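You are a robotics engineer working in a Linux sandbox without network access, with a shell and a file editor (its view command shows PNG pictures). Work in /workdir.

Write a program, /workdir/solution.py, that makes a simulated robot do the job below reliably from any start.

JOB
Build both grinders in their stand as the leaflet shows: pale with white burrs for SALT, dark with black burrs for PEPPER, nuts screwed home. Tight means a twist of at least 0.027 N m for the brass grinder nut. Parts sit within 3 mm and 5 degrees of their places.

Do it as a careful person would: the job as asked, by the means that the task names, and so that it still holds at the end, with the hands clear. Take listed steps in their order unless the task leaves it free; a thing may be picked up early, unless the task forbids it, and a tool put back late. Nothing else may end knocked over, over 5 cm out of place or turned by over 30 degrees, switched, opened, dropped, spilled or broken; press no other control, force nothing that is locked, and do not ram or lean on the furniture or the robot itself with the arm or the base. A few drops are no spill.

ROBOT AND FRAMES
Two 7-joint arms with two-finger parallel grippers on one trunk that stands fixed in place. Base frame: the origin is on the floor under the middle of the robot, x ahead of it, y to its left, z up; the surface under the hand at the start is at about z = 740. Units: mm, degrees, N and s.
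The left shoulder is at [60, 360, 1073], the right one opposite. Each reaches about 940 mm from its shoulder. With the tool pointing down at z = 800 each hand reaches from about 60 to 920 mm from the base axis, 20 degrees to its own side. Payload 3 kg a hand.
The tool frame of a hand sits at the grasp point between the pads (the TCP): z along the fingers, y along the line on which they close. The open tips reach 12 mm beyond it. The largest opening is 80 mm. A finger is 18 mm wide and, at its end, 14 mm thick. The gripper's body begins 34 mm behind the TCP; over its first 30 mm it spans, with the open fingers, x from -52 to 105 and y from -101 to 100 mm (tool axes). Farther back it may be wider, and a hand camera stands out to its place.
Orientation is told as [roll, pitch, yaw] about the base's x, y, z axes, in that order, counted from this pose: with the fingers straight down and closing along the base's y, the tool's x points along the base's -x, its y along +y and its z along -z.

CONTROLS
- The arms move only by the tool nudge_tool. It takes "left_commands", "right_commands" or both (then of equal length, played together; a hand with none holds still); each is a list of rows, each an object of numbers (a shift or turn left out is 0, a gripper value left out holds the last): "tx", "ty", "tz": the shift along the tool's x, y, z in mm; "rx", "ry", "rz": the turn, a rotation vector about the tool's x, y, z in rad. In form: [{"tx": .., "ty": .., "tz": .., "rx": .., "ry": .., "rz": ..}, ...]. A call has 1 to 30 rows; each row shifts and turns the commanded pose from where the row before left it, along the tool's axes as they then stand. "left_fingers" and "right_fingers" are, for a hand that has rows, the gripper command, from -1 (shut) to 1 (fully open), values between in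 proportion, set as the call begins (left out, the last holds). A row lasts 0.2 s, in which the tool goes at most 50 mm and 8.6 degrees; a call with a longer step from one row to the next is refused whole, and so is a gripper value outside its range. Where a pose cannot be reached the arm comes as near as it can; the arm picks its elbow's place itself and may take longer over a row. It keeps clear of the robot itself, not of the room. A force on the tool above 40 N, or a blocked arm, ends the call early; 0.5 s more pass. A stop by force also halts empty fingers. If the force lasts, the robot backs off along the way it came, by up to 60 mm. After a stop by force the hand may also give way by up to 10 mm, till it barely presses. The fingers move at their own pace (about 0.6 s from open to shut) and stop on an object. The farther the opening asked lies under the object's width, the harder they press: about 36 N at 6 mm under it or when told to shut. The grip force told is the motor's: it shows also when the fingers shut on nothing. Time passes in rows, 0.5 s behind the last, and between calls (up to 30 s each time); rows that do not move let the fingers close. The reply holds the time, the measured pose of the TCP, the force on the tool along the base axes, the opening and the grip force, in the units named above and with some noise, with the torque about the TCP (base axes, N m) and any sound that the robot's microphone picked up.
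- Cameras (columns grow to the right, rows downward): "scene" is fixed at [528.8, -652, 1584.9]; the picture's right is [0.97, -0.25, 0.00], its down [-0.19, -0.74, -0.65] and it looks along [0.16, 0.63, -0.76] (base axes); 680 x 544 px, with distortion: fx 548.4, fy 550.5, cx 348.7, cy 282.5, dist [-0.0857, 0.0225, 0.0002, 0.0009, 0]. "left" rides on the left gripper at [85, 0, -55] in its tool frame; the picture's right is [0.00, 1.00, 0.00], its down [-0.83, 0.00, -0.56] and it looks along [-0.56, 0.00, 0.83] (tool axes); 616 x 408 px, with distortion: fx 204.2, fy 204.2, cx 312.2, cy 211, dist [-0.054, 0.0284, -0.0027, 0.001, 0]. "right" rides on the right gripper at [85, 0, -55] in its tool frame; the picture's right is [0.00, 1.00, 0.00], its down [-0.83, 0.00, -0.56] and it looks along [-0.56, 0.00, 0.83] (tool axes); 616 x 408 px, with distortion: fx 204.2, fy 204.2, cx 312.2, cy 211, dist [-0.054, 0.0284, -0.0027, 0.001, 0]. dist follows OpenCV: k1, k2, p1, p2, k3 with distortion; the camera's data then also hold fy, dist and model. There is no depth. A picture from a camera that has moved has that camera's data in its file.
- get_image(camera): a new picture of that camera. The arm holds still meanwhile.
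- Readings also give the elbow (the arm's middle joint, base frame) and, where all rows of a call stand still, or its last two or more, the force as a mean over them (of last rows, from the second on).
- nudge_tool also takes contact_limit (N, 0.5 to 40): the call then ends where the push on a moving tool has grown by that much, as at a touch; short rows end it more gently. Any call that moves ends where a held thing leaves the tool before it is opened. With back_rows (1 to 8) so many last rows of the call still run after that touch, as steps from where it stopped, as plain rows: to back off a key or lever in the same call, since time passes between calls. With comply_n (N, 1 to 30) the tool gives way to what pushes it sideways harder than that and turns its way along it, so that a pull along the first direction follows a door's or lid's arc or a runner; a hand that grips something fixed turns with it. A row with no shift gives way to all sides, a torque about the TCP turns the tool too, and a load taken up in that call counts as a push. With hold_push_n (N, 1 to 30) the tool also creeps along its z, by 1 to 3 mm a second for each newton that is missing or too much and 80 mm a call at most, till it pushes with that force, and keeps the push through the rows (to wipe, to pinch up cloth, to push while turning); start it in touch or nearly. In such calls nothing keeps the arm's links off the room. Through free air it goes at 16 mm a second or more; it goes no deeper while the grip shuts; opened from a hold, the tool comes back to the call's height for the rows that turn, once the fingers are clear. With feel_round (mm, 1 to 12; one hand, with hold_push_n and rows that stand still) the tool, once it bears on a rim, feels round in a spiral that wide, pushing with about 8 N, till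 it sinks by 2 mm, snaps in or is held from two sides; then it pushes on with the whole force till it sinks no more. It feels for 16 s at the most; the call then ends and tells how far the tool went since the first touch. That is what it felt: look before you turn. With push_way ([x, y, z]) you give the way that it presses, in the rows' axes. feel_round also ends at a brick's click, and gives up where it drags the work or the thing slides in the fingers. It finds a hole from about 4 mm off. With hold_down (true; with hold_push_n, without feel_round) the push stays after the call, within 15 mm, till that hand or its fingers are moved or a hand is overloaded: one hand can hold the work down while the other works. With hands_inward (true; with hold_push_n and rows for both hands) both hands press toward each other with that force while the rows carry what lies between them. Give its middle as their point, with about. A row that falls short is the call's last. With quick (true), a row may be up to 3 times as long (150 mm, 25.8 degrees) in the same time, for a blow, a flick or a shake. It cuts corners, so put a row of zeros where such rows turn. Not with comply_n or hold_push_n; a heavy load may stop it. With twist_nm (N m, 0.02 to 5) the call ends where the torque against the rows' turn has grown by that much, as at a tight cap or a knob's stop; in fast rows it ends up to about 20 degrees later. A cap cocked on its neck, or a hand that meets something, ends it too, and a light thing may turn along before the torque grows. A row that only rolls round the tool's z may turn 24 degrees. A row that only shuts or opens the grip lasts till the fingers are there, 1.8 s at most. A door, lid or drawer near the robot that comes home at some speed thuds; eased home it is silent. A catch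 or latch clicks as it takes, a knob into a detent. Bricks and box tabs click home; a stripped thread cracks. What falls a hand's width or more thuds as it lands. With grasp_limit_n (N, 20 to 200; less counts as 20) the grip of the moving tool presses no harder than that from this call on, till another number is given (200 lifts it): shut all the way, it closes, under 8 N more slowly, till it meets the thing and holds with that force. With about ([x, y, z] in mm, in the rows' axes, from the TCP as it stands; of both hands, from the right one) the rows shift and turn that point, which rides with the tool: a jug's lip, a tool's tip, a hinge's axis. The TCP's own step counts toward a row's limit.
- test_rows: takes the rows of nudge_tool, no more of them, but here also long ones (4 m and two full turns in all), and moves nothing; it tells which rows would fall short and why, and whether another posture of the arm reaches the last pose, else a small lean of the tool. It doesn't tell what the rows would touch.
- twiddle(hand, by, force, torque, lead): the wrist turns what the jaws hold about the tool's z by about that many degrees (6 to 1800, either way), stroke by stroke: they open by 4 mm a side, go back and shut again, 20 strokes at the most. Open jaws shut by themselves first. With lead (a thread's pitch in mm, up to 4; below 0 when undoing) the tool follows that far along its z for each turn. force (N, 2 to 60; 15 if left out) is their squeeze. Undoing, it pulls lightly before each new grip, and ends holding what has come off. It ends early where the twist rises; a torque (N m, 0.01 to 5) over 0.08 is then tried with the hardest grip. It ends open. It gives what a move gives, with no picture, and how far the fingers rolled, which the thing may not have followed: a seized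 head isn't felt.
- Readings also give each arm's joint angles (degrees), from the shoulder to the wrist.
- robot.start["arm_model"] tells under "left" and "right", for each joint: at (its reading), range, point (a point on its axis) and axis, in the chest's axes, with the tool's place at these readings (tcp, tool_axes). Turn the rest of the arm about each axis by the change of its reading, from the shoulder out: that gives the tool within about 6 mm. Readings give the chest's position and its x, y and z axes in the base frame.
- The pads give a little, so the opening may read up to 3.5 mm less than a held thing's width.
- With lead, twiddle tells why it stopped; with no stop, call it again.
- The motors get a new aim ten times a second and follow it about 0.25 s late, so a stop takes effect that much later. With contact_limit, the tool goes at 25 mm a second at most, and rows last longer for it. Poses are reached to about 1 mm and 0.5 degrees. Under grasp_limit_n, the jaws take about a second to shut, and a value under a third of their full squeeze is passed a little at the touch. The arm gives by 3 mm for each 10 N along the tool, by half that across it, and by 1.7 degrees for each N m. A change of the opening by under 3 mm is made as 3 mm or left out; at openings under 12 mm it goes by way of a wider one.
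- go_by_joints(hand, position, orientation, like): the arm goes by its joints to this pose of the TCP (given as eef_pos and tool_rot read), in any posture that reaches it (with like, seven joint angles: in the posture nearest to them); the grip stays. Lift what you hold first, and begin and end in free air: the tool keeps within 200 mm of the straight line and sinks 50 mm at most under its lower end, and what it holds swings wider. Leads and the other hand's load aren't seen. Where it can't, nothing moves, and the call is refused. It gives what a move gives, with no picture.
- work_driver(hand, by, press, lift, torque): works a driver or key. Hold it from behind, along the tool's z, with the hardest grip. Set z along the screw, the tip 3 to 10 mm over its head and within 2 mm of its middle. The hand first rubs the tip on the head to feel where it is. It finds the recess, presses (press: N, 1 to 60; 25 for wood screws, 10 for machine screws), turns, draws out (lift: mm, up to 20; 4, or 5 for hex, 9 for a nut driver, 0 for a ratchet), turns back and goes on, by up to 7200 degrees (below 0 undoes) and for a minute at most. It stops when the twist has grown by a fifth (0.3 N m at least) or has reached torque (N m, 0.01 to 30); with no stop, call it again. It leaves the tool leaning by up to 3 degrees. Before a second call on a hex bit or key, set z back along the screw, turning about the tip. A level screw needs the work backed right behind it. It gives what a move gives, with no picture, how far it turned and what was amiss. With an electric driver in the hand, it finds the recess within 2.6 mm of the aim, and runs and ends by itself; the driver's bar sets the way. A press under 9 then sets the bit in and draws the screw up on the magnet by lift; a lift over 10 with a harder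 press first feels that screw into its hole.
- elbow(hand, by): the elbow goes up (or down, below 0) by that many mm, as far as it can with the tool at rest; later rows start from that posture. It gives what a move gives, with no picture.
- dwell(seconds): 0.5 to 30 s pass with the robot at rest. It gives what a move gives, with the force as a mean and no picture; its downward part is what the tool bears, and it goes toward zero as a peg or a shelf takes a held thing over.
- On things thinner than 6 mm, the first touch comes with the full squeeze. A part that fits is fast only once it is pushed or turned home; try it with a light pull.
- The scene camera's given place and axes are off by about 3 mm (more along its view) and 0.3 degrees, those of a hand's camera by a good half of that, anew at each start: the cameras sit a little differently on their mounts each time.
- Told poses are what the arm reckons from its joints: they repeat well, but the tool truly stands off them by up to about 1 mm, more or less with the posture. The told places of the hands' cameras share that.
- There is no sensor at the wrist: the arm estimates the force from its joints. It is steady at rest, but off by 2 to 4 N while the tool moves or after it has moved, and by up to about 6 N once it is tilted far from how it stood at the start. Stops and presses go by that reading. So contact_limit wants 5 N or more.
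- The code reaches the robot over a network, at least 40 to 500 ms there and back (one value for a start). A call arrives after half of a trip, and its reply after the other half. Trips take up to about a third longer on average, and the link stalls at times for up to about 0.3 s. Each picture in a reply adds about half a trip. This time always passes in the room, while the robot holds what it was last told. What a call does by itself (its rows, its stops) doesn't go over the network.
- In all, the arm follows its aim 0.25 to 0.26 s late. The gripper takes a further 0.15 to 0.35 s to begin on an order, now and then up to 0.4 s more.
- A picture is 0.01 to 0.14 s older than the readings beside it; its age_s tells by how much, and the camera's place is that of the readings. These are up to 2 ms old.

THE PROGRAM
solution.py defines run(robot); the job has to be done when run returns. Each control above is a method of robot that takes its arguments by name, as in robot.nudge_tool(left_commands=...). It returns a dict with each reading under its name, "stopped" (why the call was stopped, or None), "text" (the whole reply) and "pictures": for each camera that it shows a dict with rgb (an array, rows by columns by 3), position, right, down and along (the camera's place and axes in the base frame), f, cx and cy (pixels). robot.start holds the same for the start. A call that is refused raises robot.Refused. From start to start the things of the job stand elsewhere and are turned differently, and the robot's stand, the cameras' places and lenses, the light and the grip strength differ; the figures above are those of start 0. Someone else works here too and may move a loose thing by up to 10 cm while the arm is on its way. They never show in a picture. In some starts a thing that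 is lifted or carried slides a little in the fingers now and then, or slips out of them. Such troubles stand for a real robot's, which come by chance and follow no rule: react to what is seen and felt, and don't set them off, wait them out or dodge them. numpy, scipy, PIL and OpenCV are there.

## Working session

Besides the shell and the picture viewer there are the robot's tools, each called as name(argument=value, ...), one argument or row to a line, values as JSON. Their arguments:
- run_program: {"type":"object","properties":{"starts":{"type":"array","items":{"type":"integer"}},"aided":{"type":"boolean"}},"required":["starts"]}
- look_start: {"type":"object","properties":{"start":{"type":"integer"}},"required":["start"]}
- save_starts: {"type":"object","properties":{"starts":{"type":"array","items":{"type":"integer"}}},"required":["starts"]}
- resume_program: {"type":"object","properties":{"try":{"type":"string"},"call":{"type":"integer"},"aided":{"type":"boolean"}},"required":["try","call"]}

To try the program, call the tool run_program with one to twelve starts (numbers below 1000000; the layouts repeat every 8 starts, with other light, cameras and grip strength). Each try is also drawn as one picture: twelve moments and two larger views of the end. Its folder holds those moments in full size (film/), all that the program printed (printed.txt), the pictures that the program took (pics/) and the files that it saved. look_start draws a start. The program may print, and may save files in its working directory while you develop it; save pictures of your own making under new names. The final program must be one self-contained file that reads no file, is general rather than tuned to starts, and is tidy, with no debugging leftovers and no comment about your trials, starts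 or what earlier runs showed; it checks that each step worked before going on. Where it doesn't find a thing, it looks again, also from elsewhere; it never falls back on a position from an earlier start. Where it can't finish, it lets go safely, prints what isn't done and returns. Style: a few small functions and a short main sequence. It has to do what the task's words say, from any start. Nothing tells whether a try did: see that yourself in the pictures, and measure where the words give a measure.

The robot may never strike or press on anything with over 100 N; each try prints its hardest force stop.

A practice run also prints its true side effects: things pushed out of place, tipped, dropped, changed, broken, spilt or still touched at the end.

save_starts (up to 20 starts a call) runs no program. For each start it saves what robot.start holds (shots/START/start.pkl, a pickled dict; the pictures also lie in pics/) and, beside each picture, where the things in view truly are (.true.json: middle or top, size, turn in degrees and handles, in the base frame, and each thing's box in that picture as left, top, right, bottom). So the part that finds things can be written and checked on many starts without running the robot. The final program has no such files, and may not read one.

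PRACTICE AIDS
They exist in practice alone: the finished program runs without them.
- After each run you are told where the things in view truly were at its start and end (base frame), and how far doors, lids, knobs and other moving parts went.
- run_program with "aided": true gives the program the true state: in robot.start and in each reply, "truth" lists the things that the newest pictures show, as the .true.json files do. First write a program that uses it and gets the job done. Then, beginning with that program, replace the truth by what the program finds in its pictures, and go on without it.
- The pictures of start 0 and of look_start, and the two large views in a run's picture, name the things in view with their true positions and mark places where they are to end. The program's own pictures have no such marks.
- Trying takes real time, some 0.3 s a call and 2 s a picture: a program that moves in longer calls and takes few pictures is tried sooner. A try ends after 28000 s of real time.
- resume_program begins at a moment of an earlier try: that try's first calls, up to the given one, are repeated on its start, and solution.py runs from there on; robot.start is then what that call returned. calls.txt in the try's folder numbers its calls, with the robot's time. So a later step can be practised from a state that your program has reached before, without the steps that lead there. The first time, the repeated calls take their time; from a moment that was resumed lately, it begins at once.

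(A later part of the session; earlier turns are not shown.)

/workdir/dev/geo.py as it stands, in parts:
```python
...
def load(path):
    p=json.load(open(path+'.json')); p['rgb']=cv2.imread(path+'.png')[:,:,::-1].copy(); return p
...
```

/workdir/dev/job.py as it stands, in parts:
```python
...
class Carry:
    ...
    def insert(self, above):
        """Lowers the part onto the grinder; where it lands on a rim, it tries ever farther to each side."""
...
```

View /tmp/m.png

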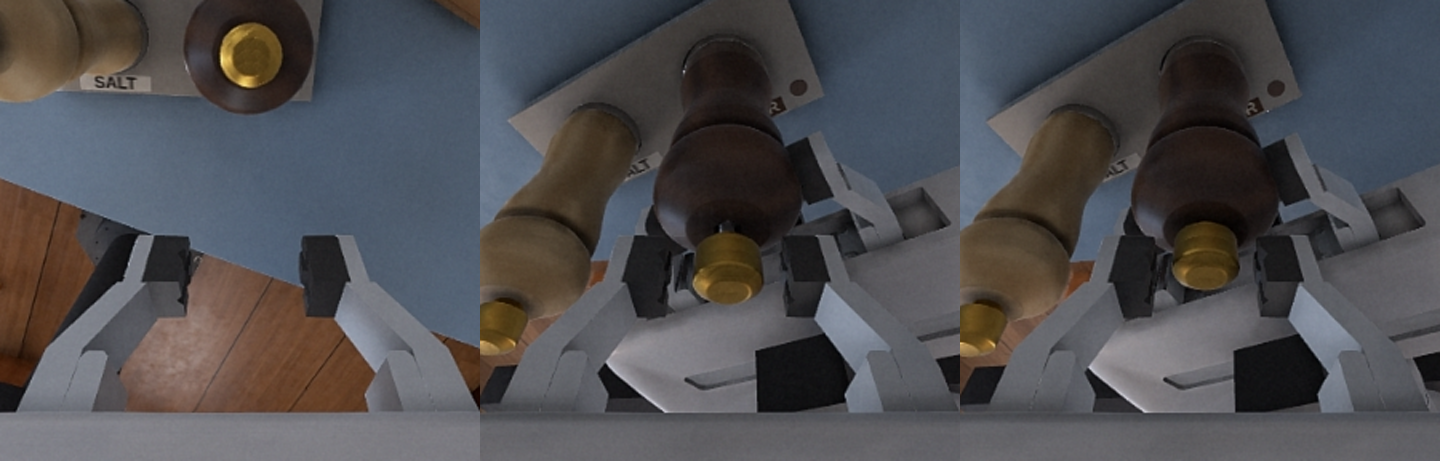

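run_program(
  starts=[44,45,46,47,48,49,50,51,52,53,54,55],
)

```text
start 44: the program ran to its end; ended at 1534 s after 785 calls; force stops 0; side effects: none; picture: runs/034_start44/film.png
truly, at the start (base frame, mm): grinder stand middle [796.0, -44.0, 751.0], turned -113.0 degrees; grinder foot middle [697.0, 143.0, 751.0], turned -89.0 degrees; white burr shaft middle [864.0, -289.0, 818.0], turned -91.0 degrees; white burr ring middle [633.0, 185.0, 749.0], turned -94.0 degrees; grinder spring middle [670.0, 88.0, 751.0], turned -66.0 degrees; pale grinder body middle [945.0, 263.0, 785.0], turned -91.0 degrees; pale grinder crown middle [748.0, 289.0, 759.0], turned -101.0 degrees; grinder foot middle [654.0, -128.0, 751.0], turned -99.0 degrees; black burr shaft middle [865.0, -219.0, 818.0], turned -91.0 degrees; black burr ring middle [643.0, -224.0, 749.0], turned -97.0 degrees; grinder spring middle [684.0, -192.0, 751.0], turned -88.0 degrees; dark grinder body middle [855.0, 249.0, 785.0], turned -78.0 degrees; dark grinder crown middle [742.0, -258.0, 759.0], turned -68.0 degrees; brass grinder nut middle [792.0, 399.0, 748.0], turned -122.0 degrees; brass grinder nut middle [640.0, -280.0, 748.0], turned -94.0 degrees; shaft block middle [865.0, -254.0, 749.0], turned -91.0 degrees
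truly, at the end (base frame, mm): grinder stand middle [796.0, -43.0, 751.0], turned -113.0 degrees; grinder foot middle [817.0, 2.0, 765.0], turned -122.0 degrees; pale grinder body middle [817.0, 2.0, 815.0], turned -116.0 degrees; pale grinder crown middle [817.0, 3.0, 872.0], turned -131.0 degrees; grinder foot middle [776.0, -89.0, 765.0], turned -68.0 degrees; black burr shaft middle [775.0, -88.0, 831.0], turned -62.0 degrees; dark grinder body middle [775.0, -88.0, 815.0], turned -83.0 degrees; dark grinder crown middle [775.0, -88.0, 872.0], turned -57.0 degrees; brass grinder nut middle [816.0, 3.0, 901.0], turned -161.0 degrees; brass grinder nut middle [775.0, -89.0, 901.0], turned -83.0 degrees; drying rack arm middle [761.0, 528.0, 760.0], turned -90.0 degrees; drying rack arm middle [761.0, 573.0, 760.0], turned -90.0 degrees; pizza box lid flap middle [780.0, -592.0, 741.0], turned to 0.0 degrees (shut 90.0, open 0.0); dowel rest middle [765.0, 640.0, 750.0], turned -90.0 degrees; shaft block middle [865.0, -254.0, 749.0], turned -91.0 degrees; pizza box left lid wing middle [672.0, -701.0, 741.0], turned to 0.0 degrees (shut 90.0, open 0.0)
truly, parts that move: pizza box lid flap turns from 90 (shut) to 0 (open) degrees: 0 at the start, 0 to 0 on the way, 0 at the end; pizza box left lid wing turns from 90 (shut) to 0 (open) degrees: 0 at the start, 0 to 0 on the way, 0 at the end
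SALT: built
PEPPER: built

start 45: the program ran to its end; ended at 1153 s after 616 calls; force stops 0; side effects: none; picture: runs/034_start45/film.png
truly, at the start (base frame, mm): grinder stand middle [751.0, -7.0, 751.0], turned -69.0 degrees; grinder foot middle [638.0, 165.0, 751.0], turned -82.0 degrees; white burr shaft middle [882.0, -197.0, 818.0], turned -94.0 degrees; white burr ring middle [620.0, 236.0, 749.0], turned -115.0 degrees; grinder spring middle [793.0, 160.0, 751.0], turned -57.0 degrees; pale grinder body middle [861.0, 341.0, 785.0], turned -113.0 degrees; pale grinder crown middle [763.0, 289.0, 759.0], turned -73.0 degrees; grinder foot middle [624.0, -183.0, 751.0], turned -105.0 degrees; black burr shaft middle [887.0, -127.0, 818.0], turned -94.0 degrees; black burr ring middle [800.0, -182.0, 749.0], turned -104.0 degrees; grinder spring middle [718.0, -186.0, 751.0], turned -82.0 degrees; dark grinder body middle [859.0, 238.0, 785.0], turned -100.0 degrees; dark grinder crown middle [762.0, -290.0, 759.0], turned -97.0 degrees; brass grinder nut middle [725.0, 222.0, 748.0], turned -81.0 degrees; brass grinder nut middle [799.0, -387.0, 748.0], turned -89.0 degrees; shaft block middle [885.0, -162.0, 749.0], turned -94.0 degrees
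truly, at the end (base frame, mm): grinder stand middle [752.0, -7.0, 751.0], turned -69.0 degrees; grinder foot middle [734.0, 41.0, 765.0], turned -80.0 degrees; pale grinder body middle [735.0, 42.0, 815.0], turned -139.0 degrees; pale grinder crown middle [735.0, 41.0, 872.0], turned -100.0 degrees; grinder foot middle [770.0, -54.0, 765.0], turned -88.0 degrees; black burr shaft middle [770.0, -55.0, 830.0], turned -60.0 degrees; dark grinder body middle [770.0, -55.0, 815.0], turned -81.0 degrees; dark grinder crown middle [770.0, -55.0, 872.0], turned -57.0 degrees; brass grinder nut middle [734.0, 42.0, 901.0], turned -104.0 degrees; brass grinder nut middle [770.0, -55.0, 901.0], turned -64.0 degrees; drying rack arm middle [761.0, 528.0, 760.0], turned -90.0 degrees; drying rack arm middle [761.0, 573.0, 760.0], turned -90.0 degrees; drying rack arm middle [761.0, 618.0, 760.0], turned -90.0 degrees; pizza box lid flap middle [780.0, -592.0, 741.0], turned to 0.0 degrees (shut 90.0, open 0.0); drying rack arm middle [761.0, 663.0, 760.0], turned -90.0 degrees; dowel rest middle [765.0, 640.0, 750.0], turned -90.0 degrees
truly, parts that move: pizza box lid flap turns from 90 (shut) to 0 (open) degrees: 0 at the start, 0 to 0 on the way, 0 at the end
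SALT: built
PEPPER: built

start 46: the program ran to its end; ended at 1644 s after 716 calls; force stops 0; side effects: none; picture: runs/034_start46/film.png
truly, at the start (base frame, mm): grinder stand middle [800.0, -47.0, 751.0], turned -96.0 degrees; grinder foot middle [682.0, 97.0, 751.0], turned -61.0 degrees; white burr shaft middle [898.0, -236.0, 818.0], turned -91.0 degrees; white burr ring middle [621.0, 222.0, 749.0], turned -87.0 degrees; grinder spring middle [776.0, 208.0, 751.0], turned -70.0 degrees; pale grinder body middle [887.0, 310.0, 785.0], turned -85.0 degrees; pale grinder crown middle [694.0, 192.0, 759.0], turned -97.0 degrees; grinder foot middle [651.0, -44.0, 751.0], turned -122.0 degrees; black burr shaft middle [899.0, -166.0, 818.0], turned -91.0 degrees; black burr ring middle [600.0, -201.0, 749.0], turned -93.0 degrees; grinder spring middle [730.0, -221.0, 751.0], turned -98.0 degrees; dark grinder body middle [837.0, 167.0, 785.0], turned -104.0 degrees; dark grinder crown middle [684.0, -278.0, 759.0], turned -105.0 degrees; brass grinder nut middle [643.0, 359.0, 748.0], turned -91.0 degrees; brass grinder nut middle [787.0, -398.0, 748.0], turned -126.0 degrees; drying rack arm middle [761.0, 528.0, 760.0], turned -90.0 degrees
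truly, at the end (base frame, mm): grinder stand middle [800.0, -47.0, 751.0], turned -96.0 degrees; grinder foot middle [806.0, 4.0, 765.0], turned -114.0 degrees; pale grinder body middle [806.0, 4.0, 815.0], turned -106.0 degrees; pale grinder crown middle [806.0, 4.0, 872.0], turned -104.0 degrees; grinder foot middle [796.0, -97.0, 765.0], turned -129.0 degrees; black burr shaft middle [796.0, -97.0, 830.0], turned -92.0 degrees; dark grinder body middle [796.0, -97.0, 815.0], turned -81.0 degrees; dark grinder crown middle [796.0, -97.0, 872.0], turned -89.0 degrees; brass grinder nut middle [806.0, 4.0, 901.0], turned -118.0 degrees; brass grinder nut middle [796.0, -97.0, 901.0], turned -106.0 degrees; drying rack arm middle [761.0, 528.0, 760.0], turned -90.0 degrees; drying rack arm middle [761.0, 573.0, 760.0], turned -90.0 degrees; drying rack arm middle [761.0, 618.0, 760.0], turned -90.0 degrees; pizza box lid flap middle [780.0, -592.0, 741.0], turned to 0.0 degrees (shut 90.0, open 0.0); drying rack arm middle [761.0, 663.0, 760.0], turned -90.0 degrees; dowel rest middle [765.0, 640.0, 750.0], turned -90.0 degrees
truly, parts that move: pizza box lid flap turns from 90 (shut) to 0 (open) degrees: 0 at the start, 0 to 0 on the way, 0 at the end; pizza box left lid wing turns from 90 (shut) to 0 (open) degrees: 0 at the start, 0 to 0 on the way, 0 at the end
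The shaft for PEPPER: it is not seen in its place
SALT: built
PEPPER: built

start 47: the program ran to its end; ended at 1510 s after 950 calls; force stops 0; side effects: none; picture: runs/034_start47/film.png
truly, at the start (base frame, mm): grinder stand middle [790.0, -44.0, 751.0], turned -77.0 degrees; grinder foot middle [630.0, 120.0, 751.0], turned -88.0 degrees; white burr shaft middle [889.0, -323.0, 818.0], turned -72.0 degrees; white burr ring middle [690.0, 238.0, 749.0], turned -98.0 degrees; grinder spring middle [818.0, 222.0, 751.0], turned -63.0 degrees; pale grinder body middle [854.0, 316.0, 785.0], turned -95.0 degrees; pale grinder crown middle [772.0, 286.0, 759.0], turned -116.0 degrees; grinder foot middle [641.0, -142.0, 751.0], turned -78.0 degrees; black burr shaft middle [867.0, -257.0, 818.0], turned -72.0 degrees; black burr ring middle [684.0, -215.0, 749.0], turned -123.0 degrees; grinder spring middle [800.0, -206.0, 751.0], turned -69.0 degrees; dark grinder body middle [890.0, 216.0, 785.0], turned -102.0 degrees; dark grinder crown middle [778.0, -263.0, 759.0], turned -84.0 degrees; brass grinder nut middle [660.0, 312.0, 748.0], turned -126.0 degrees; brass grinder nut middle [625.0, -257.0, 748.0], turned -96.0 degrees
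truly, at the end (base frame, mm): grinder stand middle [790.0, -44.0, 751.0], turned -77.0 degrees; white burr shaft middle [779.0, 4.0, 831.0], turned 46.0 degrees; pale grinder body middle [779.0, 4.0, 815.0], turned -118.0 degrees; pale grinder crown middle [779.0, 5.0, 872.0], turned -136.0 degrees; grinder foot middle [801.0, -93.0, 765.0], turned -46.0 degrees; dark grinder body middle [801.0, -92.0, 815.0], turned -114.0 degrees; dark grinder crown middle [801.0, -92.0, 872.0], turned -52.0 degrees; brass grinder nut middle [814.0, 339.0, 750.0], turned 0.0 degrees; brass grinder nut middle [625.0, -257.0, 748.0], turned -96.0 degrees; drying rack arm middle [761.0, 528.0, 760.0], turned -90.0 degrees; drying rack arm middle [761.0, 573.0, 760.0], turned -90.0 degrees; drying rack arm middle [761.0, 618.0, 760.0], turned -90.0 degrees; pizza box lid flap middle [780.0, -592.0, 741.0], turned to 0.0 degrees (shut 90.0, open 0.0); drying rack arm middle [761.0, 663.0, 760.0], turned -90.0 degrees; dowel rest middle [765.0, 640.0, 750.0], turned -90.0 degrees; shaft block middle [878.0, -290.0, 749.0], turned -71.0 degrees
truly, parts that move: pizza box lid flap turns from 90 (shut) to 0 (open) degrees: 0 at the start, 0 to 0 on the way, 0 at the end
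The foot for PEPPER: it slipped out of the right hand
The nut for SALT: it slipped out of the left hand
Stopped: the nut for SALT could not be fitted
SALT: nut not fitted, nut not tight
PEPPER: nut not fitted, nut not tight

start 48: the program ran to its end; ended at 1301 s after 676 calls; force stops 0; side effects: none; picture: runs/034_start48/film.png
truly, at the start (base frame, mm): grinder stand middle [774.0, -31.0, 751.0], turned -74.0 degrees; grinder foot middle [640.0, 118.0, 751.0], turned -84.0 degrees; white burr shaft middle [861.0, -310.0, 818.0], turned -86.0 degrees; white burr ring middle [654.0, 252.0, 749.0], turned -58.0 degrees; grinder spring middle [829.0, 127.0, 751.0], turned -107.0 degrees; pale grinder body middle [895.0, 302.0, 785.0], turned -94.0 degrees; pale grinder crown middle [784.0, 278.0, 759.0], turned -73.0 degrees; grinder foot middle [646.0, -42.0, 751.0], turned -58.0 degrees; black burr shaft middle [856.0, -240.0, 818.0], turned -86.0 degrees; black burr ring middle [632.0, -233.0, 749.0], turned -67.0 degrees; grinder spring middle [809.0, -176.0, 751.0], turned -97.0 degrees; dark grinder body middle [813.0, 193.0, 785.0], turned -80.0 degrees; dark grinder crown middle [707.0, -288.0, 759.0], turned -72.0 degrees; brass grinder nut middle [886.0, 370.0, 748.0], turned -130.0 degrees; brass grinder nut middle [752.0, -381.0, 748.0], turned -68.0 degrees; drying rack arm middle [761.0, 528.0, 760.0], turned -90.0 degrees
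truly, at the end (base frame, mm): grinder stand middle [774.0, -31.0, 751.0], turned -74.0 degrees; grinder foot middle [760.0, 18.0, 765.0], turned -88.0 degrees; pale grinder body middle [759.0, 18.0, 815.0], turned -120.0 degrees; pale grinder crown middle [759.0, 18.0, 872.0], turned -94.0 degrees; grinder foot middle [787.0, -80.0, 765.0], turned -55.0 degrees; black burr shaft middle [787.0, -80.0, 830.0], turned -42.0 degrees; dark grinder body middle [787.0, -80.0, 815.0], turned -38.0 degrees; dark grinder crown middle [787.0, -80.0, 872.0], turned -37.0 degrees; brass grinder nut middle [759.0, 18.0, 901.0], turned -167.0 degrees; brass grinder nut middle [787.0, -80.0, 901.0], turned -44.0 degrees; drying rack arm middle [761.0, 528.0, 760.0], turned -90.0 degrees; drying rack arm middle [761.0, 573.0, 760.0], turned -90.0 degrees; drying rack arm middle [761.0, 618.0, 760.0], turned -90.0 degrees; pizza box lid flap middle [780.0, -592.0, 741.0], turned to 0.0 degrees (shut 90.0, open 0.0); drying rack arm middle [761.0, 663.0, 760.0], turned -90.0 degrees; shaft block middle [859.0, -275.0, 749.0], turned -85.0 degrees
truly, parts that move: pizza box lid flap turns from 90 (shut) to 0 (open) degrees: 0 at the start, 0 to 0 on the way, 0 at the end
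The ring for SALT: a part has been moved
SALT: built
PEPPER: built

start 49: the program ran to its end; ended at 1257 s after 693 calls; force stops 0; side effects: none; picture: runs/034_start49/film.png
truly, at the start (base frame, mm): grinder stand middle [758.0, -1.0, 751.0], turned -119.0 degrees; grinder foot middle [665.0, 177.0, 751.0], turned -83.0 degrees; white burr shaft middle [857.0, -280.0, 818.0], turned -94.0 degrees; white burr ring middle [681.0, 271.0, 749.0], turned -91.0 degrees; grinder spring middle [812.0, 178.0, 751.0], turned -104.0 degrees; pale grinder body middle [902.0, 324.0, 785.0], turned -79.0 degrees; pale grinder crown middle [746.0, 245.0, 759.0], turned -105.0 degrees; grinder foot middle [626.0, -187.0, 751.0], turned -103.0 degrees; black burr shaft middle [862.0, -210.0, 818.0], turned -94.0 degrees; black burr ring middle [693.0, -197.0, 749.0], turned -88.0 degrees; grinder spring middle [775.0, -185.0, 751.0], turned -58.0 degrees; dark grinder body middle [880.0, 205.0, 785.0], turned -113.0 degrees; dark grinder crown middle [726.0, -281.0, 759.0], turned -54.0 degrees; brass grinder nut middle [634.0, 282.0, 748.0], turned -66.0 degrees; brass grinder nut middle [675.0, -378.0, 748.0], turned -61.0 degrees; shaft block middle [859.0, -245.0, 749.0], turned -94.0 degrees
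truly, at the end (base frame, mm): grinder stand middle [758.0, -1.0, 751.0], turned -119.0 degrees; grinder foot middle [782.0, 42.0, 765.0], turned -80.0 degrees; pale grinder body middle [781.0, 42.0, 815.0], turned -121.0 degrees; pale grinder crown middle [781.0, 42.0, 872.0], turned -94.0 degrees; grinder foot middle [734.0, -46.0, 765.0], turned -95.0 degrees; black burr shaft middle [734.0, -46.0, 830.0], turned -47.0 degrees; dark grinder body middle [735.0, -46.0, 815.0], turned -127.0 degrees; dark grinder crown middle [734.0, -46.0, 872.0], turned -44.0 degrees; brass grinder nut middle [781.0, 42.0, 901.0], turned -81.0 degrees; brass grinder nut middle [734.0, -46.0, 901.0], turned -36.0 degrees; drying rack arm middle [761.0, 528.0, 760.0], turned -90.0 degrees; drying rack arm middle [761.0, 573.0, 760.0], turned -90.0 degrees; drying rack arm middle [761.0, 618.0, 760.0], turned -90.0 degrees; pizza box lid flap middle [780.0, -592.0, 741.0], turned to 0.0 degrees (shut 90.0, open 0.0); drying rack arm middle [761.0, 663.0, 760.0], turned -90.0 degrees; dowel rest middle [765.0, 640.0, 750.0], turned -90.0 degrees
truly, parts that move: pizza box lid flap turns from 90 (shut) to 0 (open) degrees: 0 at the start, 0 to 0 on the way, 0 at the end; pizza box left lid wing turns from 90 (shut) to 0 (open) degrees: 0 at the start, 0 to 0 on the way, 0 at the end
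The crown for SALT: it slipped out of the left hand
SALT: built
PEPPER: built

start 50: the program ran to its end; ended at 1437 s after 784 calls; force stops 0; side effects: none; picture: runs/034_start50/film.png
truly, at the start (base frame, mm): grinder stand middle [770.0, -1.0, 751.0], turned -118.0 degrees; grinder foot middle [627.0, 104.0, 751.0], turned -116.0 degrees; white burr shaft middle [852.0, -320.0, 818.0], turned -96.0 degrees; white burr ring middle [672.0, 285.0, 749.0], turned -64.0 degrees; grinder spring middle [806.0, 140.0, 751.0], turned -116.0 degrees; pale grinder body middle [916.0, 318.0, 785.0], turned -74.0 degrees; pale grinder crown middle [747.0, 248.0, 759.0], turned -95.0 degrees; grinder foot middle [641.0, -179.0, 751.0], turned -54.0 degrees; black burr shaft middle [860.0, -251.0, 818.0], turned -96.0 degrees; black burr ring middle [715.0, -316.0, 749.0], turned -88.0 degrees; grinder spring middle [774.0, -176.0, 751.0], turned -123.0 degrees; dark grinder body middle [882.0, 238.0, 785.0], turned -97.0 degrees; dark grinder crown middle [751.0, -239.0, 759.0], turned -77.0 degrees; brass grinder nut middle [684.0, 373.0, 748.0], turned -53.0 degrees; brass grinder nut middle [627.0, -342.0, 748.0], turned -121.0 degrees; shaft block middle [856.0, -285.0, 749.0], turned -96.0 degrees
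truly, at the end (base frame, mm): grinder stand middle [770.0, -1.0, 751.0], turned -118.0 degrees; grinder foot middle [792.0, 44.0, 765.0], turned -116.0 degrees; pale grinder body middle [792.0, 44.0, 815.0], turned -171.0 degrees; pale grinder crown middle [792.0, 44.0, 872.0], turned -76.0 degrees; grinder foot middle [747.0, -45.0, 765.0], turned -47.0 degrees; black burr shaft middle [746.0, -45.0, 830.0], turned -65.0 degrees; dark grinder body middle [746.0, -45.0, 815.0], turned -129.0 degrees; dark grinder crown middle [746.0, -45.0, 872.0], turned -61.0 degrees; brass grinder nut middle [792.0, 44.0, 901.0], turned -85.0 degrees; brass grinder nut middle [746.0, -45.0, 901.0], turned -96.0 degrees; drying rack arm middle [761.0, 528.0, 760.0], turned -90.0 degrees; pizza box lid flap middle [780.0, -592.0, 741.0], turned to 0.0 degrees (shut 90.0, open 0.0); shaft block middle [856.0, -285.0, 749.0], turned -96.0 degrees; dowel rest middle [765.0, 640.0, 750.0], turned -90.0 degrees; pizza box left lid wing middle [673.0, -700.0, 741.0], turned to 0.0 degrees (shut 90.0, open 0.0); pizza box lid middle [780.0, -704.0, 741.0], turned to 0.0 degrees (shut 90.0, open 0.0)
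truly, parts that move: pizza box lid flap turns from 90 (shut) to 0 (open) degrees: 0 at the start, 0 to 0 on the way, 0 at the end; pizza box left lid wing turns from 90 (shut) to 0 (open) degrees: 0 at the start, 0 to 0 on the way, 0 at the end; pizza box lid turns from 90 (shut) to 0 (open) degrees: 0 at the start, 0 to 0 on the way, 0 at the end
The foot for SALT: a part has been moved
The body for SALT: it slipped out of the left hand
SALT: built
PEPPER: built

start 51: the program ran to its end; ended at 961 s after 525 calls; force stops 0; side effects: none; picture: runs/034_start51/film.png
truly, at the start (base frame, mm): grinder stand middle [751.0, -5.0, 751.0], turned -72.0 degrees; grinder foot middle [624.0, 141.0, 751.0], turned -111.0 degrees; white burr shaft middle [899.0, -242.0, 818.0], turned -93.0 degrees; white burr ring middle [716.0, 293.0, 749.0], turned -110.0 degrees; grinder spring middle [682.0, 161.0, 751.0], turned -93.0 degrees; pale grinder body middle [941.0, 271.0, 785.0], turned -58.0 degrees; pale grinder crown middle [844.0, 216.0, 759.0], turned -83.0 degrees; grinder foot middle [628.0, -90.0, 751.0], turned -111.0 degrees; black burr shaft middle [903.0, -172.0, 818.0], turned -93.0 degrees; black burr ring middle [696.0, -254.0, 749.0], turned -89.0 degrees; grinder spring middle [719.0, -210.0, 751.0], turned -71.0 degrees; dark grinder body middle [892.0, 138.0, 785.0], turned -107.0 degrees; dark grinder crown middle [801.0, -259.0, 759.0], turned -85.0 degrees; brass grinder nut middle [686.0, 369.0, 748.0], turned -111.0 degrees; brass grinder nut middle [738.0, -390.0, 748.0], turned -79.0 degrees; drying rack arm middle [761.0, 528.0, 760.0], turned -90.0 degrees
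truly, at the end (base frame, mm): grinder stand middle [752.0, -5.0, 751.0], turned -72.0 degrees; grinder foot middle [737.0, 43.0, 765.0], turned -114.0 degrees; white burr shaft middle [737.0, 43.0, 830.0], turned -59.0 degrees; white burr ring middle [716.0, 293.0, 749.0], turned -110.0 degrees; grinder spring middle [682.0, 161.0, 751.0], turned -93.0 degrees; pale grinder body middle [941.0, 271.0, 785.0], turned -58.0 degrees; pale grinder crown middle [844.0, 216.0, 759.0], turned -83.0 degrees; grinder foot middle [766.0, -52.0, 765.0], turned -104.0 degrees; black burr shaft middle [959.0, -175.0, 803.0], turned -84.0 degrees; black burr ring middle [696.0, -254.0, 749.0], turned -89.0 degrees; grinder spring middle [719.0, -210.0, 751.0], turned -71.0 degrees; dark grinder body middle [892.0, 138.0, 785.0], turned -107.0 degrees; dark grinder crown middle [801.0, -259.0, 759.0], turned -85.0 degrees; brass grinder nut middle [686.0, 369.0, 748.0], turned -111.0 degrees; brass grinder nut middle [738.0, -390.0, 748.0], turned -79.0 degrees; drying rack arm middle [761.0, 528.0, 760.0], turned -90.0 degrees
truly, parts that move: pizza box lid flap turns from 90 (shut) to 0 (open) degrees: 0 at the start, 0 to 0 on the way, 0 at the end
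The shaft for PEPPER: it does not go in
Stopped: the shaft for PEPPER is not in sight
SALT: ring not fitted, spring not fitted, body not fitted, crown not fitted, nut not fitted, nut not tight
PEPPER: shaft not fitted, ring not fitted, spring not fitted, body not fitted, crown not fitted, nut not fitted, nut not tight

start 52: the program ran to its end; ended at 1624 s after 893 calls; force stops 0; side effects: none; picture: runs/034_start52/film.png
truly, at the start (base frame, mm): grinder stand middle [796.0, -44.0, 751.0], turned -113.0 degrees; grinder foot middle [697.0, 143.0, 751.0], turned -89.0 degrees; white burr shaft middle [864.0, -289.0, 818.0], turned -91.0 degrees; white burr ring middle [633.0, 185.0, 749.0], turned -94.0 degrees; grinder spring middle [670.0, 88.0, 751.0], turned -66.0 degrees; pale grinder body middle [945.0, 263.0, 785.0], turned -91.0 degrees; pale grinder crown middle [748.0, 289.0, 759.0], turned -101.0 degrees; grinder foot middle [654.0, -128.0, 751.0], turned -99.0 degrees; black burr shaft middle [865.0, -219.0, 818.0], turned -91.0 degrees; black burr ring middle [643.0, -224.0, 749.0], turned -97.0 degrees; grinder spring middle [684.0, -192.0, 751.0], turned -88.0 degrees; dark grinder body middle [855.0, 249.0, 785.0], turned -78.0 degrees; dark grinder crown middle [742.0, -258.0, 759.0], turned -68.0 degrees; brass grinder nut middle [792.0, 399.0, 748.0], turned -122.0 degrees; brass grinder nut middle [640.0, -280.0, 748.0], turned -94.0 degrees; shaft block middle [865.0, -254.0, 749.0], turned -91.0 degrees
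truly, at the end (base frame, mm): grinder stand middle [796.0, -43.0, 751.0], turned -113.0 degrees; grinder foot middle [815.0, 4.0, 765.0], turned -125.0 degrees; pale grinder body middle [815.0, 4.0, 815.0], turned -110.0 degrees; pale grinder crown middle [815.0, 4.0, 872.0], turned -130.0 degrees; grinder foot middle [776.0, -88.0, 765.0], turned -67.0 degrees; black burr shaft middle [776.0, -88.0, 830.0], turned -60.0 degrees; dark grinder body middle [776.0, -88.0, 815.0], turned -82.0 degrees; dark grinder crown middle [776.0, -88.0, 872.0], turned -56.0 degrees; brass grinder nut middle [815.0, 4.0, 901.0], turned -160.0 degrees; brass grinder nut middle [776.0, -88.0, 901.0], turned -84.0 degrees; drying rack arm middle [761.0, 528.0, 760.0], turned -90.0 degrees; drying rack arm middle [761.0, 573.0, 760.0], turned -90.0 degrees; pizza box lid flap middle [780.0, -592.0, 741.0], turned to 0.0 degrees (shut 90.0, open 0.0); dowel rest middle [765.0, 640.0, 750.0], turned -90.0 degrees; pizza box left lid wing middle [672.0, -701.0, 741.0], turned to 0.0 degrees (shut 90.0, open 0.0); shaft block middle [865.0, -254.0, 749.0], turned -91.0 degrees
truly, parts that move: pizza box lid flap turns from 90 (shut) to 0 (open) degrees: 0 at the start, 0 to 0 on the way, 0 at the end; pizza box left lid wing turns from 90 (shut) to 0 (open) degrees: 0 at the start, 0 to 0 on the way, 0 at the end
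The body for SALT: it slipped out of the left hand
SALT: built
PEPPER: built

start 53: the program ran to its end; ended at 3609 s after 1832 calls; force stops 0; side effects: none; picture: runs/034_start53/film.png
truly, at the start (base frame, mm): grinder stand middle [751.0, -7.0, 751.0], turned -69.0 degrees; grinder foot middle [638.0, 165.0, 751.0], turned -82.0 degrees; white burr shaft middle [882.0, -197.0, 818.0], turned -94.0 degrees; white burr ring middle [620.0, 236.0, 749.0], turned -115.0 degrees; grinder spring middle [793.0, 160.0, 751.0], turned -57.0 degrees; pale grinder body middle [861.0, 341.0, 785.0], turned -113.0 degrees; pale grinder crown middle [763.0, 289.0, 759.0], turned -73.0 degrees; grinder foot middle [624.0, -183.0, 751.0], turned -105.0 degrees; black burr shaft middle [887.0, -127.0, 818.0], turned -94.0 degrees; black burr ring middle [800.0, -182.0, 749.0], turned -104.0 degrees; grinder spring middle [718.0, -186.0, 751.0], turned -82.0 degrees; dark grinder body middle [859.0, 238.0, 785.0], turned -100.0 degrees; dark grinder crown middle [762.0, -290.0, 759.0], turned -97.0 degrees; brass grinder nut middle [725.0, 222.0, 748.0], turned -81.0 degrees; brass grinder nut middle [799.0, -387.0, 748.0], turned -89.0 degrees; shaft block middle [885.0, -162.0, 749.0], turned -94.0 degrees
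truly, at the end (base frame, mm): grinder stand middle [752.0, -7.0, 751.0], turned -69.0 degrees; grinder foot middle [733.0, 40.0, 765.0], turned -76.0 degrees; pale grinder body middle [734.0, 41.0, 815.0], turned -137.0 degrees; grinder foot middle [770.0, -53.0, 765.0], turned -90.0 degrees; black burr ring middle [770.0, -54.0, 779.0], turned -105.0 degrees; dark grinder body middle [784.0, -324.0, 766.0], turned 24.0 degrees; dark grinder crown middle [805.0, -379.0, 765.0], turned 17.0 degrees; brass grinder nut middle [818.0, -414.0, 768.0], turned 17.0 degrees; drying rack arm middle [761.0, 528.0, 760.0], turned -90.0 degrees; drying rack arm middle [761.0, 573.0, 760.0], turned -90.0 degrees; drying rack arm middle [761.0, 618.0, 760.0], turned -90.0 degrees; pizza box lid flap middle [780.0, -592.0, 741.0], turned to 0.0 degrees (shut 90.0, open 0.0); drying rack arm middle [761.0, 663.0, 760.0], turned -90.0 degrees; dowel rest middle [765.0, 640.0, 750.0], turned -90.0 degrees; pizza box left lid wing middle [672.0, -701.0, 741.0], turned to 0.0 degrees (shut 90.0, open 0.0); drying rack arm middle [761.0, 708.0, 760.0], turned -90.0 degrees
truly, parts that move: pizza box lid flap turns from 90 (shut) to 0 (open) degrees: 0 at the start, 0 to 0 on the way, 0 at the end; pizza box left lid wing turns from 90 (shut) to 0 (open) degrees: 0 at the start, 0 to 0 on the way, 0 at the end
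The nut for PEPPER: it slipped out of the right hand
The nut for PEPPER: it does not go in
The nut for PEPPER: no hand gets at it
The nut for PEPPER: the fingers do not get round it
The nut for PEPPER: a part has been moved
The nut for PEPPER: a part has been moved
The nut for PEPPER: a part has been moved
The nut for PEPPER: a part has been moved
Stopped: the nut for PEPPER could not be fitted
SALT: built
PEPPER: nut not fitted, nut not tight

start 54: the program ran to its end; ended at 1416 s after 692 calls; force stops 0; side effects: none; picture: runs/034_start54/film.png
truly, at the start (base frame, mm): grinder stand middle [800.0, -47.0, 751.0], turned -96.0 degrees; grinder foot middle [682.0, 97.0, 751.0], turned -61.0 degrees; white burr shaft middle [898.0, -236.0, 818.0], turned -91.0 degrees; white burr ring middle [621.0, 222.0, 749.0], turned -87.0 degrees; grinder spring middle [776.0, 208.0, 751.0], turned -70.0 degrees; pale grinder body middle [887.0, 310.0, 785.0], turned -85.0 degrees; pale grinder crown middle [694.0, 192.0, 759.0], turned -97.0 degrees; grinder foot middle [651.0, -44.0, 751.0], turned -122.0 degrees; black burr shaft middle [899.0, -166.0, 818.0], turned -91.0 degrees; black burr ring middle [600.0, -201.0, 749.0], turned -93.0 degrees; grinder spring middle [730.0, -221.0, 751.0], turned -98.0 degrees; dark grinder body middle [837.0, 167.0, 785.0], turned -104.0 degrees; dark grinder crown middle [684.0, -278.0, 759.0], turned -105.0 degrees; brass grinder nut middle [643.0, 359.0, 748.0], turned -91.0 degrees; brass grinder nut middle [787.0, -398.0, 748.0], turned -126.0 degrees; shaft block middle [899.0, -201.0, 749.0], turned -91.0 degrees
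truly, at the end (base frame, mm): grinder stand middle [800.0, -47.0, 751.0], turned -96.0 degrees; grinder foot middle [805.0, 2.0, 765.0], turned -106.0 degrees; pale grinder body middle [806.0, 1.0, 815.0], turned -104.0 degrees; pale grinder crown middle [805.0, 2.0, 872.0], turned -102.0 degrees; grinder foot middle [796.0, -97.0, 765.0], turned -129.0 degrees; black burr shaft middle [796.0, -97.0, 830.0], turned -95.0 degrees; dark grinder body middle [796.0, -97.0, 815.0], turned -81.0 degrees; dark grinder crown middle [796.0, -97.0, 872.0], turned -90.0 degrees; brass grinder nut middle [805.0, 2.0, 901.0], turned -118.0 degrees; brass grinder nut middle [796.0, -97.0, 901.0], turned -113.0 degrees; drying rack arm middle [761.0, 528.0, 760.0], turned -90.0 degrees; drying rack arm middle [761.0, 573.0, 760.0], turned -90.0 degrees; pizza box lid flap middle [780.0, -592.0, 741.0], turned to 0.0 degrees (shut 90.0, open 0.0); dowel rest middle [765.0, 640.0, 750.0], turned -90.0 degrees; pizza box left lid wing middle [672.0, -701.0, 741.0], turned to 0.0 degrees (shut 90.0, open 0.0); pizza box lid middle [780.0, -704.0, 741.0], turned to 0.0 degrees (shut 90.0, open 0.0)
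truly, parts that move: pizza box lid flap turns from 90 (shut) to 0 (open) degrees: 0 at the start, 0 to 0 on the way, 0 at the end; pizza box left lid wing turns from 90 (shut) to 0 (open) degrees: 0 at the start, 0 to 0 on the way, 0 at the end; pizza box lid turns from 90 (shut) to 0 (open) degrees: 0 at the start, 0 to 0 on the way, 0 at the end
SALT: built
PEPPER: built

start 55: the program ran to its end; ended at 1349 s after 624 calls; force stops 0; side effects: none; picture: runs/034_start55/film.png
truly, at the start (base frame, mm): grinder stand middle [790.0, -44.0, 751.0], turned -77.0 degrees; grinder foot middle [630.0, 121.0, 751.0], turned -88.0 degrees; white burr shaft middle [889.0, -323.0, 818.0], turned -72.0 degrees; white burr ring middle [690.0, 238.0, 749.0], turned -98.0 degrees; grinder spring middle [818.0, 222.0, 751.0], turned -63.0 degrees; pale grinder body middle [854.0, 317.0, 785.0], turned -95.0 degrees; pale grinder crown middle [772.0, 286.0, 759.0], turned -116.0 degrees; grinder foot middle [641.0, -141.0, 751.0], turned -78.0 degrees; black burr shaft middle [867.0, -256.0, 818.0], turned -72.0 degrees; black burr ring middle [684.0, -215.0, 749.0], turned -123.0 degrees; grinder spring middle [800.0, -205.0, 751.0], turned -69.0 degrees; dark grinder body middle [890.0, 216.0, 785.0], turned -101.0 degrees; dark grinder crown middle [778.0, -263.0, 759.0], turned -84.0 degrees; brass grinder nut middle [659.0, 312.0, 748.0], turned -126.0 degrees; brass grinder nut middle [625.0, -257.0, 748.0], turned -96.0 degrees; drying rack arm middle [761.0, 528.0, 760.0], turned -90.0 degrees
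truly, at the end (base frame, mm): grinder stand middle [790.0, -44.0, 751.0], turned -77.0 degrees; grinder foot middle [778.0, 5.0, 765.0], turned -89.0 degrees; pale grinder body middle [778.0, 4.0, 815.0], turned -118.0 degrees; pale grinder crown middle [778.0, 5.0, 872.0], turned -133.0 degrees; grinder foot middle [801.0, -93.0, 765.0], turned -47.0 degrees; black burr shaft middle [801.0, -93.0, 830.0], turned -59.0 degrees; dark grinder body middle [801.0, -93.0, 815.0], turned -114.0 degrees; dark grinder crown middle [801.0, -93.0, 872.0], turned -53.0 degrees; brass grinder nut middle [778.0, 5.0, 901.0], turned -151.0 degrees; brass grinder nut middle [801.0, -93.0, 901.0], turned -88.0 degrees; drying rack arm middle [761.0, 528.0, 760.0], turned -90.0 degrees; drying rack arm middle [761.0, 573.0, 760.0], turned -90.0 degrees; drying rack arm middle [761.0, 618.0, 760.0], turned -90.0 degrees; pizza box lid flap middle [780.0, -592.0, 741.0], turned to 0.0 degrees (shut 90.0, open 0.0); drying rack arm middle [761.0, 663.0, 760.0], turned -90.0 degrees; dowel rest middle [765.0, 640.0, 750.0], turned -90.0 degrees
truly, parts that move: pizza box lid flap turns from 90 (shut) to 0 (open) degrees: 0 at the start, 0 to 0 on the way, 0 at the end
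SALT: built
PEPPER: built
```

```bash
cd /workdir && cat > dev/sheet.py <<'E'
import sys,glob,json,cv2,numpy as np,os
def sheet(run,lo,hi,out='/tmp/m.png',cols=4,scale=0.65,crop=None):
    fs=[f for f in sorted(glob.glob(f'/workdir/runs/{run}/pics/*.png'),key=lambda f:int(os.path.basename(f).split('_')[0]))][lo:hi]
    ims=[]
    for k,f in enumerate(fs):
        im=cv2.imread(f); j=json.load(open(f[:-3]+'json'))
        if crop: im=im[crop[1]:crop[3],crop[0]:crop[2]]
        im=cv2.resize(im,None,fx=scale,fy=scale,interpolation=cv2.INTER_CUBIC if scale>1 else cv2.INTER_AREA)
        cv2.putText(im,f"{lo+k} {os.path.basename(f)[:-4]} {np.round(j['position']).astype(int).tolist()}",(3,13),0,0.42,(0,255,255),1)
        ims.append(im)
    ims+= [0*ims[0]]*(-len(ims)%cols)
    cv2.imwrite(out,np.vstack([np.hstack(ims[i:i+cols]) for i in range(0,len(ims),cols)]))
def listing(run):
    fs=[f for f in sorted(glob.glob(f'/workdir/runs/{run}/pics/*.png'),key=lambda f:int(os.path.basename(f).split('_')[0]))]
    T=[l.split() for l in open(f'/workdir/runs/{run}/calls.txt')]; T=[(l[0],l[1]) for l in T if l[3]=='get_image']
    off=len(fs)-len(T)
    return [(k,os.path.basename(f)[:-4],T[k-off] if k>=off else None,np.round(json.load(open(f[:-3]+'json'))['position']).astype(int).tolist()) for k,f in enumerate(fs)]
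E
python - <<'E'
import sys; sys.path.insert(0,'/workdir/dev')
from sheet import *
L=listing('034_start51')
for l in L[12:48]: print(*l)
E
```

```text
12 030_right ('23', '40.5') [900, -340, 1032]
13 032_right ('25', '42.9') [782, -339, 1033]
14 034_right ('27', '45.4') [668, -340, 1033]
15 041_left ('32', '57.6') [693, 116, 1014]
16 044_left ('34', '60.6') [691, 115, 852]
17 050_left ('39', '67.5') [693, 114, 832]
18 055_left ('43', '74.2') [735, 45, 1015]
19 059_left ('46', '79.0') [804, 12, 862]
20 088_left ('69', '113.8') [648, 85, 884]
21 096_right ('75', '125.5') [694, -57, 1014]
22 098_right ('77', '128.6') [693, -55, 852]
23 107_right ('85', '139.2') [694, -58, 832]
24 112_right ('89', '146.0') [766, -53, 1013]
25 116_right ('92', '150.8') [829, -10, 860]
26 157_right ('128', '205.6') [678, -90, 884]
27 162_right ('132', '212.4') [952, -233, 1031]
28 164_right ('134', '214.5') [952, -234, 998]
29 173_right ('142', '226.0') [951, -234, 952]
30 178_right ('146', '234.0') [719, 33, 1120]
31 181_right ('149', '238.7') [783, 72, 995]
32 194_right ('161', '256.3') [652, -5, 889]
33 199_right ('165', '263.3') [955, -160, 1030]
34 201_right ('167', '265.3') [954, -159, 998]
35 207_right ('173', '274.1') [955, -159, 951]
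36 212_right ('177', '281.6') [748, -64, 1119]
37 215_right ('180', '286.3') [810, -22, 992]
38 375_left ('329', '526.5') [668, 109, 1033]
39 377_left ('331', '529.0') [783, 110, 1034]
40 379_left ('333', '531.6') [887, 110, 1034]
41 382_left ('335', '534.6') [898, 339, 1033]
42 384_left ('337', '537.0') [782, 339, 1033]
43 386_left ('339', '539.5') [667, 340, 1033]
44 390_right ('343', '546.2') [668, -110, 1032]
45 392_right ('345', '548.6') [783, -111, 1032]
46 394_right ('347', '551.0') [888, -110, 1034]
47 396_right ('349', '554.2') [898, -340, 1033]
```

```bash
cd /workdir && python - <<'E'
import sys; sys.path.insert(0,'/workdir/dev')
from sheet import *
sheet('034_start51',30,38,cols=4,scale=1.3,crop=(160,60,460,408))
E
sed -n '56,70p;90,130p;180,200p' runs/034_start51/calls.txt | tr '\n' ';'
```

```text
56 94.1 s nudge_tool;57 95.3 s nudge_tool;58 96.7 s nudge_tool;59 98.1 s nudge_tool;60 99.4 s nudge_tool;61 100.7 s nudge_tool;62 104.0 s nudge_tool;63 105.4 s nudge_tool;64 106.5 s nudge_tool;65 109.0 s nudge_tool;66 109.4 s test_rows;67 111.5 s nudge_tool;68 113.4 s nudge_tool;69 113.8 s get_image;70 116.6 s nudge_tool;90 147.8 s nudge_tool;91 150.4 s nudge_tool;92 150.8 s get_image;93 152.4 s nudge_tool;94 153.7 s nudge_tool;95 154.9 s nudge_tool;96 157.1 s nudge_tool;97 158.4 s nudge_tool;98 159.7 s nudge_tool;99 160.9 s nudge_tool;100 162.2 s nudge_tool;101 163.5 s nudge_tool;102 165.6 s nudge_tool;103 166.9 s nudge_tool;104 168.2 s nudge_tool;105 169.5 s nudge_tool;106 170.7 s nudge_tool;107 172.0 s nudge_tool;108 174.0 s nudge_tool;109 175.3 s nudge_tool;110 176.6 s nudge_tool;111 179.2 s nudge_tool;112 180.4 s nudge_tool;113 181.7 s nudge_tool;114 184.4 s nudge_tool;115 185.7 s nudge_tool;116 186.9 s nudge_tool;117 188.2 s nudge_tool;118 189.5 s nudge_tool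;119 190.8 s nudge_tool;120 193.7 s nudge_tool;121 196.0 s nudge_tool;122 197.0 s nudge_tool;123 199.5 s nudge_tool;124 199.9 s test_rows;125 201.2 s nudge_tool;126 203.3 s nudge_tool;127 205.2 s nudge_tool;128 205.6 s get_image;129 208.2 s nudge_tool;130 209.0 s test_rows;180 286.3 s get_image;181 288.0 s nudge_tool;182 289.3 s nudge_tool;183 290.6 s nudge_tool;184 291.8 s nudge_tool;185 295.1 s nudge_tool;186 296.6 s nudge_tool;187 297.8 s nudge_tool;188 299.1 s nudge_tool;189 300.4 s nudge_tool;190 301.7 s nudge_tool;191 305.1 s nudge_tool;192 306.6 s nudge_tool;193 307.9 s nudge_tool;194 311.4 s nudge_tool;195 312.8 s nudge_tool;196 314.1 s nudge_tool;197 315.4 s nudge_tool;198 316.7 s nudge_tool;199 320.2 s nudge_tool;200 321.7 s nudge_tool;
```

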